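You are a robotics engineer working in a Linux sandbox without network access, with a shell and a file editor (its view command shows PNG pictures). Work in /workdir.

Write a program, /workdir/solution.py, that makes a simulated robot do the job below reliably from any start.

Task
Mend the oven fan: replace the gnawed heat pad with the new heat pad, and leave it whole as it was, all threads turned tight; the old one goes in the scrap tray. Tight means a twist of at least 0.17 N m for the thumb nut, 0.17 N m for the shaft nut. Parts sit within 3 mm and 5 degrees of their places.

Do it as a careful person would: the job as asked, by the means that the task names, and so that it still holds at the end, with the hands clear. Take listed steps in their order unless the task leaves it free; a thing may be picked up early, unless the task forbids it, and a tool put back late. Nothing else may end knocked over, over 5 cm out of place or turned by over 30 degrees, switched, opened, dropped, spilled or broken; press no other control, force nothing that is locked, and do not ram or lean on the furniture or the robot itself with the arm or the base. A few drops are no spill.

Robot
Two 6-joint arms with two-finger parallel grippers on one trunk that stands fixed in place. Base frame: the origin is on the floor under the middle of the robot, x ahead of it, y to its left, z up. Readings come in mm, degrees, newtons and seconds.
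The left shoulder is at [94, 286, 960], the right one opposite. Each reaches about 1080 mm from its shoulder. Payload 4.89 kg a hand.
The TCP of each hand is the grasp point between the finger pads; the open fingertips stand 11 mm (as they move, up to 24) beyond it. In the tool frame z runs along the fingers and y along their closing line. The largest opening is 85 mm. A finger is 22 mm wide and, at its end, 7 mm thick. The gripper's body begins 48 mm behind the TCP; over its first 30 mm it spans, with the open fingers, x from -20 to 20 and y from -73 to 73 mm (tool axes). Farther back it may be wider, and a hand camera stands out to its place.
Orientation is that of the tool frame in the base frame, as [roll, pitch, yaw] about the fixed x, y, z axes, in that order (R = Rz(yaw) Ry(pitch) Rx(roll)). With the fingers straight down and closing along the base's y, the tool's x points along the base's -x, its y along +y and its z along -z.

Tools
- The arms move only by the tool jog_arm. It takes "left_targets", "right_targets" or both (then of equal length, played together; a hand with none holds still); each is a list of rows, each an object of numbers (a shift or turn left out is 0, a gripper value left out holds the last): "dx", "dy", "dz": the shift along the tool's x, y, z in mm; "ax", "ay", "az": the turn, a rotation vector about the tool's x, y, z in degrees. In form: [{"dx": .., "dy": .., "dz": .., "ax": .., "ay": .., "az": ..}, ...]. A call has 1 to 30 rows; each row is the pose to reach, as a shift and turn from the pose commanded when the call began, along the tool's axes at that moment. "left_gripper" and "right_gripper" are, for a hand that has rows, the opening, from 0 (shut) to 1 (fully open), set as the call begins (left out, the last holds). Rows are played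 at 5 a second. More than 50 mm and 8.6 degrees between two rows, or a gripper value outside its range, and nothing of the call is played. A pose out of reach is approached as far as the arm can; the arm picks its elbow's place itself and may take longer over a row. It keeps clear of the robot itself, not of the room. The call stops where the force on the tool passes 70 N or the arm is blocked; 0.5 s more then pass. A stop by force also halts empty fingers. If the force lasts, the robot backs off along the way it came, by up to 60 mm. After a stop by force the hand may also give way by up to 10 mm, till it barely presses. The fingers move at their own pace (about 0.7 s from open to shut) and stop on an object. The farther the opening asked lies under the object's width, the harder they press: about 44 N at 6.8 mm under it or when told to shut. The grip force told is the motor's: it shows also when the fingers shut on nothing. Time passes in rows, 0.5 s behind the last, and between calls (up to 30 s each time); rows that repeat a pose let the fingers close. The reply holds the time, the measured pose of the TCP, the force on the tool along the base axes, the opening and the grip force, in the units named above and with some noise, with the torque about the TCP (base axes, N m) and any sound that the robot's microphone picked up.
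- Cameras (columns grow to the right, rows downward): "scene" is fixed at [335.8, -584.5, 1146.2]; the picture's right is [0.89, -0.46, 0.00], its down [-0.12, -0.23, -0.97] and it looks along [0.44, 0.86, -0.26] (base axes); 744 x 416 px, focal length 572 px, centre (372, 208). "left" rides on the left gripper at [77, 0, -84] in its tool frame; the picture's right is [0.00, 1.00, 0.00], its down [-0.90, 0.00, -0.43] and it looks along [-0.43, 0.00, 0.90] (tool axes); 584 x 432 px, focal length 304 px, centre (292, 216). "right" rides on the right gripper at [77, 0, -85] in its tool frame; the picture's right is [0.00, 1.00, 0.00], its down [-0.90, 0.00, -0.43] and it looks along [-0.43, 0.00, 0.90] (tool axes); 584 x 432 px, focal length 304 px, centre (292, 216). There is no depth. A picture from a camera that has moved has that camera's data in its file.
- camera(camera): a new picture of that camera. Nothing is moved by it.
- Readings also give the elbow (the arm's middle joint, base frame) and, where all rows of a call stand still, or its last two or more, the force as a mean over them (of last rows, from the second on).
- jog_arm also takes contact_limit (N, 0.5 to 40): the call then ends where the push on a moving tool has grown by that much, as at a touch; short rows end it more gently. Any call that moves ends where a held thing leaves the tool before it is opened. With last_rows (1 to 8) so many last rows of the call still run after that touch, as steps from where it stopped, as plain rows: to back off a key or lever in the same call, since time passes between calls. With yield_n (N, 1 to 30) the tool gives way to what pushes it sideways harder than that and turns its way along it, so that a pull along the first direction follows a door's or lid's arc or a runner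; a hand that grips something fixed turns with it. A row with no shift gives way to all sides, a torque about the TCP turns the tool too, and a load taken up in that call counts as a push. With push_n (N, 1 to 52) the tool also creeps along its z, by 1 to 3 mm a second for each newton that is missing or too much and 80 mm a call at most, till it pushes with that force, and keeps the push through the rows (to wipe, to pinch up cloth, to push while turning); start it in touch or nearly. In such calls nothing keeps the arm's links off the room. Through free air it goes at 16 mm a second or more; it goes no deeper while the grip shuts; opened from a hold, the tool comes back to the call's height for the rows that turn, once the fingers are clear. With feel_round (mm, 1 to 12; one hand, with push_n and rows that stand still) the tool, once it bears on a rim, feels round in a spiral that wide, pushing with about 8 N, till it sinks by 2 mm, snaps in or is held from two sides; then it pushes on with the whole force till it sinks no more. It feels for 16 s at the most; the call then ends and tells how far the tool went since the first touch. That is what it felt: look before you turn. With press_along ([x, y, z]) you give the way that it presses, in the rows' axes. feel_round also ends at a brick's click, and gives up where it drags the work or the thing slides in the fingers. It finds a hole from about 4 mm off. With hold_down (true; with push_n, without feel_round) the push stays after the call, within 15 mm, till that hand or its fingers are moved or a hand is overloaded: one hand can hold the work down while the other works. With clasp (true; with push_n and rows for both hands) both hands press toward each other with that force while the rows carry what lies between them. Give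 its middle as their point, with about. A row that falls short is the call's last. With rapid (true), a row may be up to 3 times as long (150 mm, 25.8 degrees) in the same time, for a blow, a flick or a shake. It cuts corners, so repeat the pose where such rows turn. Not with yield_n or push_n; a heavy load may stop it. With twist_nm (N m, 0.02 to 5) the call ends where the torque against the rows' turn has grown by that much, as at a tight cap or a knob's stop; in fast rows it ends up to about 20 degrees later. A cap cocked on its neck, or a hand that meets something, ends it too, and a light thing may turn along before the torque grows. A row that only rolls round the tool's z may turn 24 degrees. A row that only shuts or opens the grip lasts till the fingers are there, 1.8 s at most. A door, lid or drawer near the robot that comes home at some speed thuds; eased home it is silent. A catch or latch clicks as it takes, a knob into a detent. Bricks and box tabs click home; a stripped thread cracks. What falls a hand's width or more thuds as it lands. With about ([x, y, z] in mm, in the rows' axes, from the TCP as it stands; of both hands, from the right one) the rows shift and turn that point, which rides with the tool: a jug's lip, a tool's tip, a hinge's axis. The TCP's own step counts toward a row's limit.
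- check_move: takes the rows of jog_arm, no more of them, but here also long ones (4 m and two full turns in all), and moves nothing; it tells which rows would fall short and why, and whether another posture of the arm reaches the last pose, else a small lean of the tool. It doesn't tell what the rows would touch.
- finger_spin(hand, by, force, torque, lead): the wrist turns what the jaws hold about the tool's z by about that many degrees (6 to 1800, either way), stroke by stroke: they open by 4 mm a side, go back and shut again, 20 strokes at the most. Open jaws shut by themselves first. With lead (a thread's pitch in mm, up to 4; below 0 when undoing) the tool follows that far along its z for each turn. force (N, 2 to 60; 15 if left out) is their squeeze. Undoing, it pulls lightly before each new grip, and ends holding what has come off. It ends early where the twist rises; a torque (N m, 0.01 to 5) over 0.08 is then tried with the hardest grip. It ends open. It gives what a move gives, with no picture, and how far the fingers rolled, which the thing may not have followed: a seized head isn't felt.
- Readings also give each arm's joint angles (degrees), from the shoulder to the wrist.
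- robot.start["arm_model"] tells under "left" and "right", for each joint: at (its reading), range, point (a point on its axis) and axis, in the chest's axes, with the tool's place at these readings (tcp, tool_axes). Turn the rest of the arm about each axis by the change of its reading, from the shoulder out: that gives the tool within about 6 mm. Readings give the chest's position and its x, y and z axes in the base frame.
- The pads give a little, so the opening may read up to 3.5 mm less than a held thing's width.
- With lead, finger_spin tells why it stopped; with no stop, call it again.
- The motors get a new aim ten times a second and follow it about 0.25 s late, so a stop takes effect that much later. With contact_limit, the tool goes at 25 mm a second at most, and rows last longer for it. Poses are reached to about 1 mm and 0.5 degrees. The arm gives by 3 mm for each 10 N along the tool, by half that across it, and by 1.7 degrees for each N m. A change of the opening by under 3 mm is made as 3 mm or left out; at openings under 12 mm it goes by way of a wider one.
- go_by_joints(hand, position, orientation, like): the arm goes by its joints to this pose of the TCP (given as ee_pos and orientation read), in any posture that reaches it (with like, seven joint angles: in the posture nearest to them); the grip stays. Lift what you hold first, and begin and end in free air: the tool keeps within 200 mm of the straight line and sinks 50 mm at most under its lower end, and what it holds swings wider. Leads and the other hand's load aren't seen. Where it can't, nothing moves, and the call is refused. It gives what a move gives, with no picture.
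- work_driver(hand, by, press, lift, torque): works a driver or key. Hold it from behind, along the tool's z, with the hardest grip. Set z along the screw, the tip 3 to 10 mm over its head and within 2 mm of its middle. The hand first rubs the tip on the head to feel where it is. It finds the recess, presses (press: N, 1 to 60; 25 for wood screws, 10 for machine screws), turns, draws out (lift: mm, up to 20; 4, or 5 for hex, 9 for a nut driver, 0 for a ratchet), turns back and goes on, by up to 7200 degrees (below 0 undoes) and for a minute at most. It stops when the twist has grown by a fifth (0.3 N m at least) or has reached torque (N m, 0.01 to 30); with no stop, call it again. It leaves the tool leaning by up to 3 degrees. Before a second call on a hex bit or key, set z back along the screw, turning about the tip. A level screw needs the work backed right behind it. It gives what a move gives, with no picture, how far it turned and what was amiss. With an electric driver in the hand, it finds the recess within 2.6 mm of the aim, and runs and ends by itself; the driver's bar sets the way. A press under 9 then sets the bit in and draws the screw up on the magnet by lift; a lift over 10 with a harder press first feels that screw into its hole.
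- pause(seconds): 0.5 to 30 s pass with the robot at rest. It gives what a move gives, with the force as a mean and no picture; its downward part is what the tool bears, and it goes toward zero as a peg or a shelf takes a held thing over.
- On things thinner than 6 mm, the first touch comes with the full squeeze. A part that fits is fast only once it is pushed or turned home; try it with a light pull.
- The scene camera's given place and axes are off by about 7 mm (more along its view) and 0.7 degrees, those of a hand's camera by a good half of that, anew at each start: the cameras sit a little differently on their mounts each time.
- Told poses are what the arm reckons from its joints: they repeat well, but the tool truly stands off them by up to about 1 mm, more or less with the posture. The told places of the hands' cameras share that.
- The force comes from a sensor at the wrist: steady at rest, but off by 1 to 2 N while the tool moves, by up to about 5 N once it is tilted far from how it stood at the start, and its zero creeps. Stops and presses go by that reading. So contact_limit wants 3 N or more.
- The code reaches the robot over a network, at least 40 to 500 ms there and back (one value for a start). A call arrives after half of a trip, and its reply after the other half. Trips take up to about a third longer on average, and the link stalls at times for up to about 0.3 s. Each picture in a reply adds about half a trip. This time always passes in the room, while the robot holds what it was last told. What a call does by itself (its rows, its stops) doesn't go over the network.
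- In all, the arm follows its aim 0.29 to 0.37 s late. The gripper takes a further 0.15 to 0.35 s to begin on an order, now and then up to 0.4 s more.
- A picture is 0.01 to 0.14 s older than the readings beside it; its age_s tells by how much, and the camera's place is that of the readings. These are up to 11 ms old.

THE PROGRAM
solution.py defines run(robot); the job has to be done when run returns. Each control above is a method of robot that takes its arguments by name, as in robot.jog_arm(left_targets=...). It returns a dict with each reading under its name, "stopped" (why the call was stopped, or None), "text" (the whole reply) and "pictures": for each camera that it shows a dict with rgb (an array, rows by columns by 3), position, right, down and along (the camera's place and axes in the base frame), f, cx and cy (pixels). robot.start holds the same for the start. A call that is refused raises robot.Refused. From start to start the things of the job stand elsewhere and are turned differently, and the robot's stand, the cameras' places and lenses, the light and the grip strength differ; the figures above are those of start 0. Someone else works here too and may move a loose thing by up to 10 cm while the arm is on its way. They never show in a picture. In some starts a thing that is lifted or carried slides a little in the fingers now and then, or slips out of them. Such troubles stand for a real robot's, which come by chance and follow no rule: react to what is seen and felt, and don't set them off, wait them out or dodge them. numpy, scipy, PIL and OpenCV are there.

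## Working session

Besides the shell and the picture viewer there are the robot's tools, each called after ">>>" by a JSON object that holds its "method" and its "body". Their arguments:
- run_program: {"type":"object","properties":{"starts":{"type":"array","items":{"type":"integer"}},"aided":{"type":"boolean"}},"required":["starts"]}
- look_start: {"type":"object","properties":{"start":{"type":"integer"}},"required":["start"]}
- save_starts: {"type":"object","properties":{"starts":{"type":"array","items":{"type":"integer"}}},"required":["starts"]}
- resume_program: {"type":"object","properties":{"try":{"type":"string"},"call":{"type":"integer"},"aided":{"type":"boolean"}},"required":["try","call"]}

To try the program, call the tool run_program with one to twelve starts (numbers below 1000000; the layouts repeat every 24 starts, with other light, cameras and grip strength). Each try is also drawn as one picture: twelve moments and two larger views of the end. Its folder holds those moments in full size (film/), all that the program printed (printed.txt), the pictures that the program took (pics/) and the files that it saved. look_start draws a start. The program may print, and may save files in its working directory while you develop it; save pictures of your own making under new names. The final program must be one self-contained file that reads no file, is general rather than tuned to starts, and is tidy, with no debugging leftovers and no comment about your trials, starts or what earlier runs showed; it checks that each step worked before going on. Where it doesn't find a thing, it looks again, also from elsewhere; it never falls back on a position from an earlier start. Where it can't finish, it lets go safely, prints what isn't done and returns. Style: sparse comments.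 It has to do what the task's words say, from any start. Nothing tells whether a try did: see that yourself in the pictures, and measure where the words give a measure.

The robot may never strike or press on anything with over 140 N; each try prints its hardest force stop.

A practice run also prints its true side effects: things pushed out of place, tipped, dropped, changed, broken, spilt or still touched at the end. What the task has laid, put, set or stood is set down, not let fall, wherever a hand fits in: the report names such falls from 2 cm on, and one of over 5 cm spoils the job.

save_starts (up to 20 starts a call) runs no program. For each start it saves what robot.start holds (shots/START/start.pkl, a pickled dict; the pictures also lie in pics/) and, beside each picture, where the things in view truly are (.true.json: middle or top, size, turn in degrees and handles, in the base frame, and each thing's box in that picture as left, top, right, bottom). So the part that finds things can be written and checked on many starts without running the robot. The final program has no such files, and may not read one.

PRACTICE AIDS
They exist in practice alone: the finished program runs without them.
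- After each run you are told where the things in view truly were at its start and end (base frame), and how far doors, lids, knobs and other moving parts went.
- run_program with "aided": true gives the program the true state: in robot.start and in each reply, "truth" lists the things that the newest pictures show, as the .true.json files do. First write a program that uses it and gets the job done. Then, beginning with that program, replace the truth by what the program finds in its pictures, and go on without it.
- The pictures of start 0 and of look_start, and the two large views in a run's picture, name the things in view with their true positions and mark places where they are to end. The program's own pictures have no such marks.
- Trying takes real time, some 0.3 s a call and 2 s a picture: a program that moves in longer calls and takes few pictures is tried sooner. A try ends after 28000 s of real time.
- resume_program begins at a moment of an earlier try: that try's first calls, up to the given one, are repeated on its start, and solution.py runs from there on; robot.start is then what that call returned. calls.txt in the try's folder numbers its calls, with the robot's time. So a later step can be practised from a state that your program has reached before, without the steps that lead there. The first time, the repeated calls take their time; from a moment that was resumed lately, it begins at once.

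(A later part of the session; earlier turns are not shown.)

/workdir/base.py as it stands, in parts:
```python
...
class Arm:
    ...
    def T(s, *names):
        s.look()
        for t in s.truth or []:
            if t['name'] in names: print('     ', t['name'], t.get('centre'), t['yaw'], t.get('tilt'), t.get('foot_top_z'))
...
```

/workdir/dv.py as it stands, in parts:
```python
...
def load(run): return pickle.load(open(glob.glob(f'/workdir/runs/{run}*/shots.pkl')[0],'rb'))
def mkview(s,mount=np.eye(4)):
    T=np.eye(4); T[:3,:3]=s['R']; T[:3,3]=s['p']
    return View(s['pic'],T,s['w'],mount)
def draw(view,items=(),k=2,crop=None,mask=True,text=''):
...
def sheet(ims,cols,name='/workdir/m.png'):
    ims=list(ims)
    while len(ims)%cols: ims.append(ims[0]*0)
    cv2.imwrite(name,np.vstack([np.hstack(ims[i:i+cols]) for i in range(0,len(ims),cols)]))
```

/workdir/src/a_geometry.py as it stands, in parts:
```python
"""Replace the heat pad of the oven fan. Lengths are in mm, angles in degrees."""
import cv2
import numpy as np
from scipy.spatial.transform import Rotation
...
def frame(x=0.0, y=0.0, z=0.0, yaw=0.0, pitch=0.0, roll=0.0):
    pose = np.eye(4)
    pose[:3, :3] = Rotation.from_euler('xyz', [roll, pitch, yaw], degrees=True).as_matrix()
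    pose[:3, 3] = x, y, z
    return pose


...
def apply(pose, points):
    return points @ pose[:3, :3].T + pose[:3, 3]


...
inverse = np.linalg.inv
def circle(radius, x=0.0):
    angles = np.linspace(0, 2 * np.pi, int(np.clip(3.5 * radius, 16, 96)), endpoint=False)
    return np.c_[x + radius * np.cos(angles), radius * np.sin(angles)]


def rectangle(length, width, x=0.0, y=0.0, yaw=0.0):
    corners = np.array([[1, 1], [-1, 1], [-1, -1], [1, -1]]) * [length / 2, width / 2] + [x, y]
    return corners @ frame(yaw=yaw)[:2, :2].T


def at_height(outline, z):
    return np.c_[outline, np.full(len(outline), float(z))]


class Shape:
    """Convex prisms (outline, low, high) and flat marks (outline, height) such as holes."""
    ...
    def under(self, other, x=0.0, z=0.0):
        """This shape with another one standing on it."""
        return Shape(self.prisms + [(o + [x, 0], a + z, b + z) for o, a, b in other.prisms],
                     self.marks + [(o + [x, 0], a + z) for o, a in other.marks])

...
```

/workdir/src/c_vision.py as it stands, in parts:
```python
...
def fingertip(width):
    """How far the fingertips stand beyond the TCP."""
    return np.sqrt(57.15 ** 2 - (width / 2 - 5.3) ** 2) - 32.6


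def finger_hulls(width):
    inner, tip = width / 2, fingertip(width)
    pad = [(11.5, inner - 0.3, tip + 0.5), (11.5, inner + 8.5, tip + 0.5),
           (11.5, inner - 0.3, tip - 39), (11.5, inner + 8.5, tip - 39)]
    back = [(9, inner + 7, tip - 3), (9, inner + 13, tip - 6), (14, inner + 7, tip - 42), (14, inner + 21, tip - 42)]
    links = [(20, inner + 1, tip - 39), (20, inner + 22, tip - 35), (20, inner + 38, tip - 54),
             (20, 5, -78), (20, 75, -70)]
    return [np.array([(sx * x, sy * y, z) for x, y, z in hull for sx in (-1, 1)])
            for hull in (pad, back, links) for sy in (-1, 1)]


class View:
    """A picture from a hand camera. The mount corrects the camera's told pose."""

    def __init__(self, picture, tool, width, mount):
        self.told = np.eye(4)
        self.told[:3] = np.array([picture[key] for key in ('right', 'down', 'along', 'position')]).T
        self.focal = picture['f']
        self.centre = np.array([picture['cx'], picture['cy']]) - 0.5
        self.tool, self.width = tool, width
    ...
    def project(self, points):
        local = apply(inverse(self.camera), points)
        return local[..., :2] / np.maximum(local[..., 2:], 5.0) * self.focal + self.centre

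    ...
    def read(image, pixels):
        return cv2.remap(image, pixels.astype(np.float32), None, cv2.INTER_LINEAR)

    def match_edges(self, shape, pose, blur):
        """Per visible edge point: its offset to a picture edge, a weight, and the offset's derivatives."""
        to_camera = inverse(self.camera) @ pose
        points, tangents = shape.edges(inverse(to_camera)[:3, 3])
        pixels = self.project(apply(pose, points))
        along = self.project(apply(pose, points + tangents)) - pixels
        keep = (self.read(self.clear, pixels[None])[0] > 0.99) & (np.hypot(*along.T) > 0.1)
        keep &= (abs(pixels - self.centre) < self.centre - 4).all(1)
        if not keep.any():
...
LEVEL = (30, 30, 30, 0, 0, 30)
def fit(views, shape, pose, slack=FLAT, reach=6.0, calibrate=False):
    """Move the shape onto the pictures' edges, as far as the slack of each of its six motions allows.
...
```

```bash
cd /workdir; cat > src/b_parts.py <<'E'

# The parts, each with its origin in the middle of its underside

STUD = 52.0
STUD_TOP, SHAFT_TOP = 99.0, 140.0
PITCH, THREAD = 1.0, 6.0


def bores(middle, outer, z):
    return [(circle(outer, -STUD), z), (circle(middle), z), (circle(outer, STUD), z)]


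PAD = Shape([(rectangle(135.8, 53.9), 0, 12.8)], bores(6.9, 4.45, 12.8))
PLATE = Shape([(rectangle(147.6, 55.8), 0, 2.8)] + [(rectangle(55.6, 1.8, y=y), 2.8, 15.8) for y in (-27, 27)],
              bores(6.55, 4.25, 2.8))
THUMB_NUT = Shape([(circle(12.3), 4.3, 13.5), (circle(7), 0, 4.3)], [(circle(3.6), 13.6), (circle(3.6), 0)])
IMPELLER = Shape([(circle(63.6), 0, 1.2), (circle(13.3), 1.2, 18)]
                 + [(rectangle(25, 1, x=50.6, yaw=a), 1.2, 14.6) for a in range(0, 360, 45)],
                 [(circle(3.6), 18)])
SHAFT_NUT = Shape([(circle(12.7), 0.5, 17.2)])
TRAY = Shape([(rectangle(178, 118), 0, 25)])
ROTOR = IMPELLER.under(SHAFT_NUT, z=18)
CLAMP = PLATE.under(THUMB_NUT, -STUD, 3).under(THUMB_NUT, STUD, 3)
BRACKET = Shape([(rectangle(196, 22), 0, 8), (rectangle(162, 44), 0, 70), (rectangle(62, 122), 0, 60),
                 (circle(3, -STUD), 0, STUD_TOP), (circle(3, STUD), 0, STUD_TOP), (circle(5), 0, SHAFT_TOP)])

# Bounds on log(G/R), log(G/B) and log brightness, all taken relative to the bench top.
COLOURS = {
    'bench': ((-0.055, -0.07, -1.3), (0.1, 0.12, 0.3)),
    'white': ((-0.22, -0.3, 0.1), (0.05, 0.03, 2)),
    'light': ((-0.2, -0.25, -0.45), (-0.06, 0.04, 2)),
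    'grey': ((-0.2, -0.25, -1.1), (-0.06, 0.0, 0.4)),
    'black': ((-0.25, -0.2, -3), (-0.06, 0.08, -0.42)),
    'brass': ((-0.55, 0.36, -1.5), (-0.15, 1.2, 2)),
    'brown': ((-0.5, 0.03, -1.6), (-0.17, 0.38, 0.1)),
    'red': ((-1.5, -0.2, -2), (-0.55, 0.2, 0.3)),
}


@dataclass(eq=False)
class Part:
    name: str
    shape: Shape
    colour: str
    period: float           # its symmetry about the upright; 0 if it is round
    width: float = 0.0      # where it is gripped
    grip: float = 0.0       # height of the fingertips over its underside
    offset: float = 0.0     # its seat along the bracket,
    level: float = 0.0      # and over the bench
    pose: np.ndarray = None
    fitted: bool = True

    @property
    def is_nut(self):
        return self.period == 0

    @property
    def guide(self):
        """Height of the pin that it goes over."""
        return STUD_TOP if self.offset else SHAFT_TOP

    @property
    def opening(self):
        return self.width + (20 if self.period == 180 else 15)

    @property
    def room(self):
        """Discs (x, radius) that it needs on the bench, fingers included."""
        return {0: [(0, 40)], 45: [(0, 78)], 180: [(-48, 48), (0, 58), (48, 48)]}[self.period]

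E
python - <<'E'
s=open('/workdir/src/a_geometry.py').read()
s=s.replace('import cv2\n','from dataclasses import dataclass\nfrom functools import cached_property\n\nimport cv2\n',1)
open('/workdir/src/a_geometry.py','w').write(s)
s=open('/workdir/src/c_vision.py').read()
i=s.index('def finger_hulls'); j=s.index('class View')
s=s[:i]+'''def mirrored(corners):
    return [np.array([(sx * x, sy * y, z) for x, y, z in corners for sx in (-1, 1)]) for sy in (-1, 1)]


def finger_hulls(width):
    inner, tip = width / 2, fingertip(width)
    pads = [(11, inner + y, tip + z) for y in (0, 8) for z in (0, -38)]
    backs = [(9, inner + 7, tip - 3), (9, inner + 13, tip - 6), (13, inner + 7, tip - 42), (13, inner + 20, tip - 42)]
    links = [(19, inner + 1, tip - 42), (14, inner + 20, tip - 38), (14, inner + 36, tip - 54),
             (20, 0, -72), (20, 73, -70)]
    return mirrored(pads) + mirrored(backs) + mirrored(links)


CELL = 2.5
PLAN_CORNER, PLAN_SIZE = np.array([350.0, -800.0]), (380, 640)


def to_cells(points):
    return (np.asarray(points)[..., :2] - PLAN_CORNER) / CELL


def polygon(outline, margin=0.0):
    """A square kernel that holds the outline, grown by a margin."""
    half = int((np.hypot(*outline.T).max() + 14) / CELL)
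    kernel = np.zeros((2 * half + 1, 2 * half + 1), np.uint8)
    cv2.fillConvexPoly(kernel, np.round(outline / CELL + half).astype(np.int32), 1)
    return (cv2.distanceTransform(1 - kernel, cv2.DIST_L2, 3) * CELL <= margin).astype(np.float32)


def mean_over(plan, kernel):
    return cv2.filter2D(plan, -1, kernel / kernel.sum(), borderType=cv2.BORDER_CONSTANT)


def peaks(score, least, count=4):
    """The best places on a plan, as (cell, position)."""
    rows, columns = np.nonzero((score >= cv2.dilate(score, np.ones((13, 13)))) & (score > least))
    best = np.argsort(-score[rows, columns])[:count]
    return [((r, c), PLAN_CORNER + CELL * np.array([c, r])) for r, c in zip(rows[best], columns[best])]


'''+s[j:]
s=s.replace('''    def match_edges(''','''    @cached_property
    def tones(self):
        logs = np.log(cv2.GaussianBlur(self.image, (0, 0), 1.0) + 4)
        tones = np.dstack([logs[..., 1] - logs[..., 0], logs[..., 1] - logs[..., 2], logs.mean(2)])
        lit = tones[self.image[..., 1] > min(45, np.median(self.image[..., 1]))]
        greenest = lit[lit[:, 0] > np.percentile(lit[:, 0], 92) - 0.04]
        return tones - np.median(greenest, 0)

    def coloured(self, colour):
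        low, high = COLOURS[colour]
        return ((self.tones > low) & (self.tones < high)).all(2).astype(np.float32)

    def plan(self, image, z):
        """An image laid out on the level plane at height z; zero where that isn't seen."""
        lens = np.array([[self.focal, 0, self.centre[0]], [0, self.focal, self.centre[1]], [0, 0, 1]])
        cells = np.array([[CELL, 0, PLAN_CORNER[0]], [0, CELL, PLAN_CORNER[1]], [0, 0, z], [0, 0, 1]])
        return cv2.warpPerspective(image * self.clear, lens @ inverse(self.camera)[:3] @ cells, PLAN_SIZE,
                                   flags=cv2.INTER_LINEAR | cv2.WARP_INVERSE_MAP)

    def spot(self, part, floor):
        """Likely poses of a part that stands alone at the height of the floor."""
        outline, low, high = part.shape.prisms[0]
        own = self.coloured(part.colour)
        ground = np.maximum(self.coloured('bench'), self.coloured('red'))
        inside, around = (self.plan(image, floor + (low + 2 * high) / 3) for image in (2 * own - 1, ground - 2 * own))
        if part.colour == 'red':
            around = around + 0
        yaws = np.arange(0, 180, 6) if part.period == 180 else [0]
        scores = []
        for yaw in yaws:
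            turned = outline @ frame(yaw=yaw)[:2, :2].T
            scores.append(2 * mean_over(inside, polygon(turned))
                          + mean_over(around, polygon(turned, 13) - polygon(turned, 5)))
        scores = np.array(scores)
        return [frame(*at, floor, yaws[scores[:, row, column].argmax()])
                for (row, column), at in peaks(scores.max(0), 1.1)]

    def share(self, part, pose):
        """How much of the part's outline at this pose has the part's colour."""
        outline, _, high = part.shape.prisms[0]
        mask = np.zeros(self.clear.shape, np.uint8)
        cv2.fillConvexPoly(mask, self.project(apply(pose, at_height(0.9 * outline, high))).astype(np.int32), 1)
        mask = mask * self.clear
        return (self.coloured(part.colour) * mask).sum() / max(mask.sum(), 30)

    def match_edges(''').replace('''        if part.colour == 'red':
            around = around + 0
''','')
s+='''
def best_of(views, shape, poses, blur=2.0):
    def support(pose):
        weights = np.concatenate([view.match_edges(shape, pose, blur)[1] for view in views])
        return weights.sum() / max(len(weights), 40)
    return max(poses, key=support)


def best_turn(views, shape, pose, period):
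    return best_of(views, shape, [pose @ frame(yaw=yaw) for yaw in np.arange(-period / 2, period / 2, 3)])


def spot_rotor(view):
    """The pose of the impeller under its black nut, at whatever height, and how well it fits."""
    light, black = view.coloured('light'), view.coloured('black')
    disc, hub, nut = (polygon(circle(60), 0), polygon(circle(60), 0) * 0, polygon(circle(9)))
    guesses = []
    for z in range(700, 1001, 20):
        nuts = view.plan(black, z + 30)
        score = mean_over(view.plan(light, z), disc) * mean_over(nuts, nut) * (1 - mean_over(nuts, disc))
        score *= 0.25 + mean_over(view.plan(1 - light, z), polygon(circle(66), 12) - polygon(circle(66)))
        guesses += [(score[cell], frame(*at, z)) for cell, at in peaks(score, 0.08, 2)]
    found = []
    for _, pose in sorted(guesses, key=lambda guess: -guess[0])[:10]:
        pose = fit([view], ROTOR, pose, (30, 30, 30, 0, 0, 0), 8)[0]
        found.append(fit([view], ROTOR, best_turn([view], ROTOR, pose, 45), LEVEL, 4)[:2])
    return max(found, key=lambda result: result[1], default=(None, 0))

'''
s=s.replace("disc, hub, nut = (polygon(circle(60), 0), polygon(circle(60), 0) * 0, polygon(circle(9)))","disc, nut = polygon(circle(60)), polygon(circle(9))")
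open('/workdir/src/c_vision.py','w').write(s)
E
cat > t6.py <<'E'
from dv import *
ims=[]
for d in sorted(glob.glob('runs/01[56]*/shots.pkl')):
    sh=pickle.load(open(d,'rb')); T={t['name']:t for s in sh for t in s['truth'] if 'centre' in t}
    true=frame(*T['fan impeller']['centre'][:2],850,T['fan impeller']['yaw']); o=d[14:16]
    for s in sh[:3]:
        t0=time.time(); v=mkview(s); p,q=spot_rotor(v)
        o+=f" | {None if p is None else np.round((p-true)[:3,3])} {q:.2f}"
        if s is sh[0]: ims.append(draw(v,[(ROTOR,p)] if p is not None else [],2,(300,300),text=d[14:16]))
    print(o,round(time.time()-t0,1),flush=True)
sheet(ims,6)
E
time python t6.py
```

```text
26 | [-3.  0. -1.] 0.72 | [-3. -4.  4.] 0.80 | [-2.  1. -0.] 0.74 2.5
27 | [ 6.  0. -9.] 0.85 | [ 96.  41. -81.] 0.40 | [ 4. -3. -3.] 0.79 2.4
28 | [-3. -4.  0.] 0.75 | [ 7. -9. -8.] 0.81 | [-3. -5. -1.] 0.77 2.5
29 | [-5.  2.  4.] 0.83 | [-4.  1.  3.] 0.71 | [-3.  2.  4.] 0.79 2.4
30 | [-7.  1.  3.] 0.87 | [-10.   2.   2.] 0.80 | [-5.  3.  3.] 0.83 2.5
31 | [-1.  1.  2.] 0.83 | [ 197.  205. -136.] 0.49 | [-0. -0.  2.] 0.81 2.7
32 | [-1. -0. -8.] 0.86 | [ 6. -6.  2.] 0.77 | [-3.  0. -8.] 0.84 2.5
33 | [-5.  2.  0.] 0.84 | [-7.  1.  3.] 0.81 | [-4.  3. -1.] 0.84 2.7
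35 | [-3.  5. -2.] 0.79 | [-6.  3.  0.] 0.77 | [-1.  5. -1.] 0.78 2.5
36 | [-3.  1.  1.] 0.80 | [ 5. -5. -3.] 0.85 | [-2.  2.  2.] 0.79 2.7
37 | [-7. -5. -1.] 0.81 | [ 1. -3. -3.] 0.84 | [-5. -3.  1.] 0.80 2.4
38 | [-5.  2. -4.] 0.81 | [-2.  5. -4.] 0.85 | [-4.  2. -2.] 0.78 2.3
39 | [-7.  2. -4.] 0.79 | [10. -3. -5.] 0.76 | [-5.  3. -1.] 0.82 2.6
40 | [7. 0. 2.] 0.87 | [-5.  4. -8.] 0.81 | [ 6. -0. -2.] 0.83 2.4
41 | [ 7. 11.  0.] 0.87 | [106. 107. -89.] 0.43 | [ 5.  6. -0.] 0.81 2.6
42 | [ 4. -3. -2.] 0.76 | [-0.  0. -3.] 0.69 | [ 3. -3. -5.] 0.78 2.5
43 | [-3.  0. -5.] 0.85 | [  5.  -6. -12.] 0.80 | [-2.  1. -3.] 0.83 2.4
44 | [ 1.  4. -1.] 0.82 | [ 1. -0.  6.] 0.81 | [ 1.  4. -3.] 0.83 2.5
45 | [-8. -2.  4.] 0.89 | [ 160.  112. -134.] 0.31 | [-7. -1.  5.] 0.84 2.6
46 | [ 1. -4.  0.] 0.79 | [ 1. -8. -2.] 0.82 | [ 2. -5. -2.] 0.79 2.5
47 | [1. 3. 0.] 0.75 | [-1. -8.  2.] 0.78 | [ 4.  1. -2.] 0.82 2.7
real	2m39.223s
user	2m40.738s
sys	0m1.264s
```

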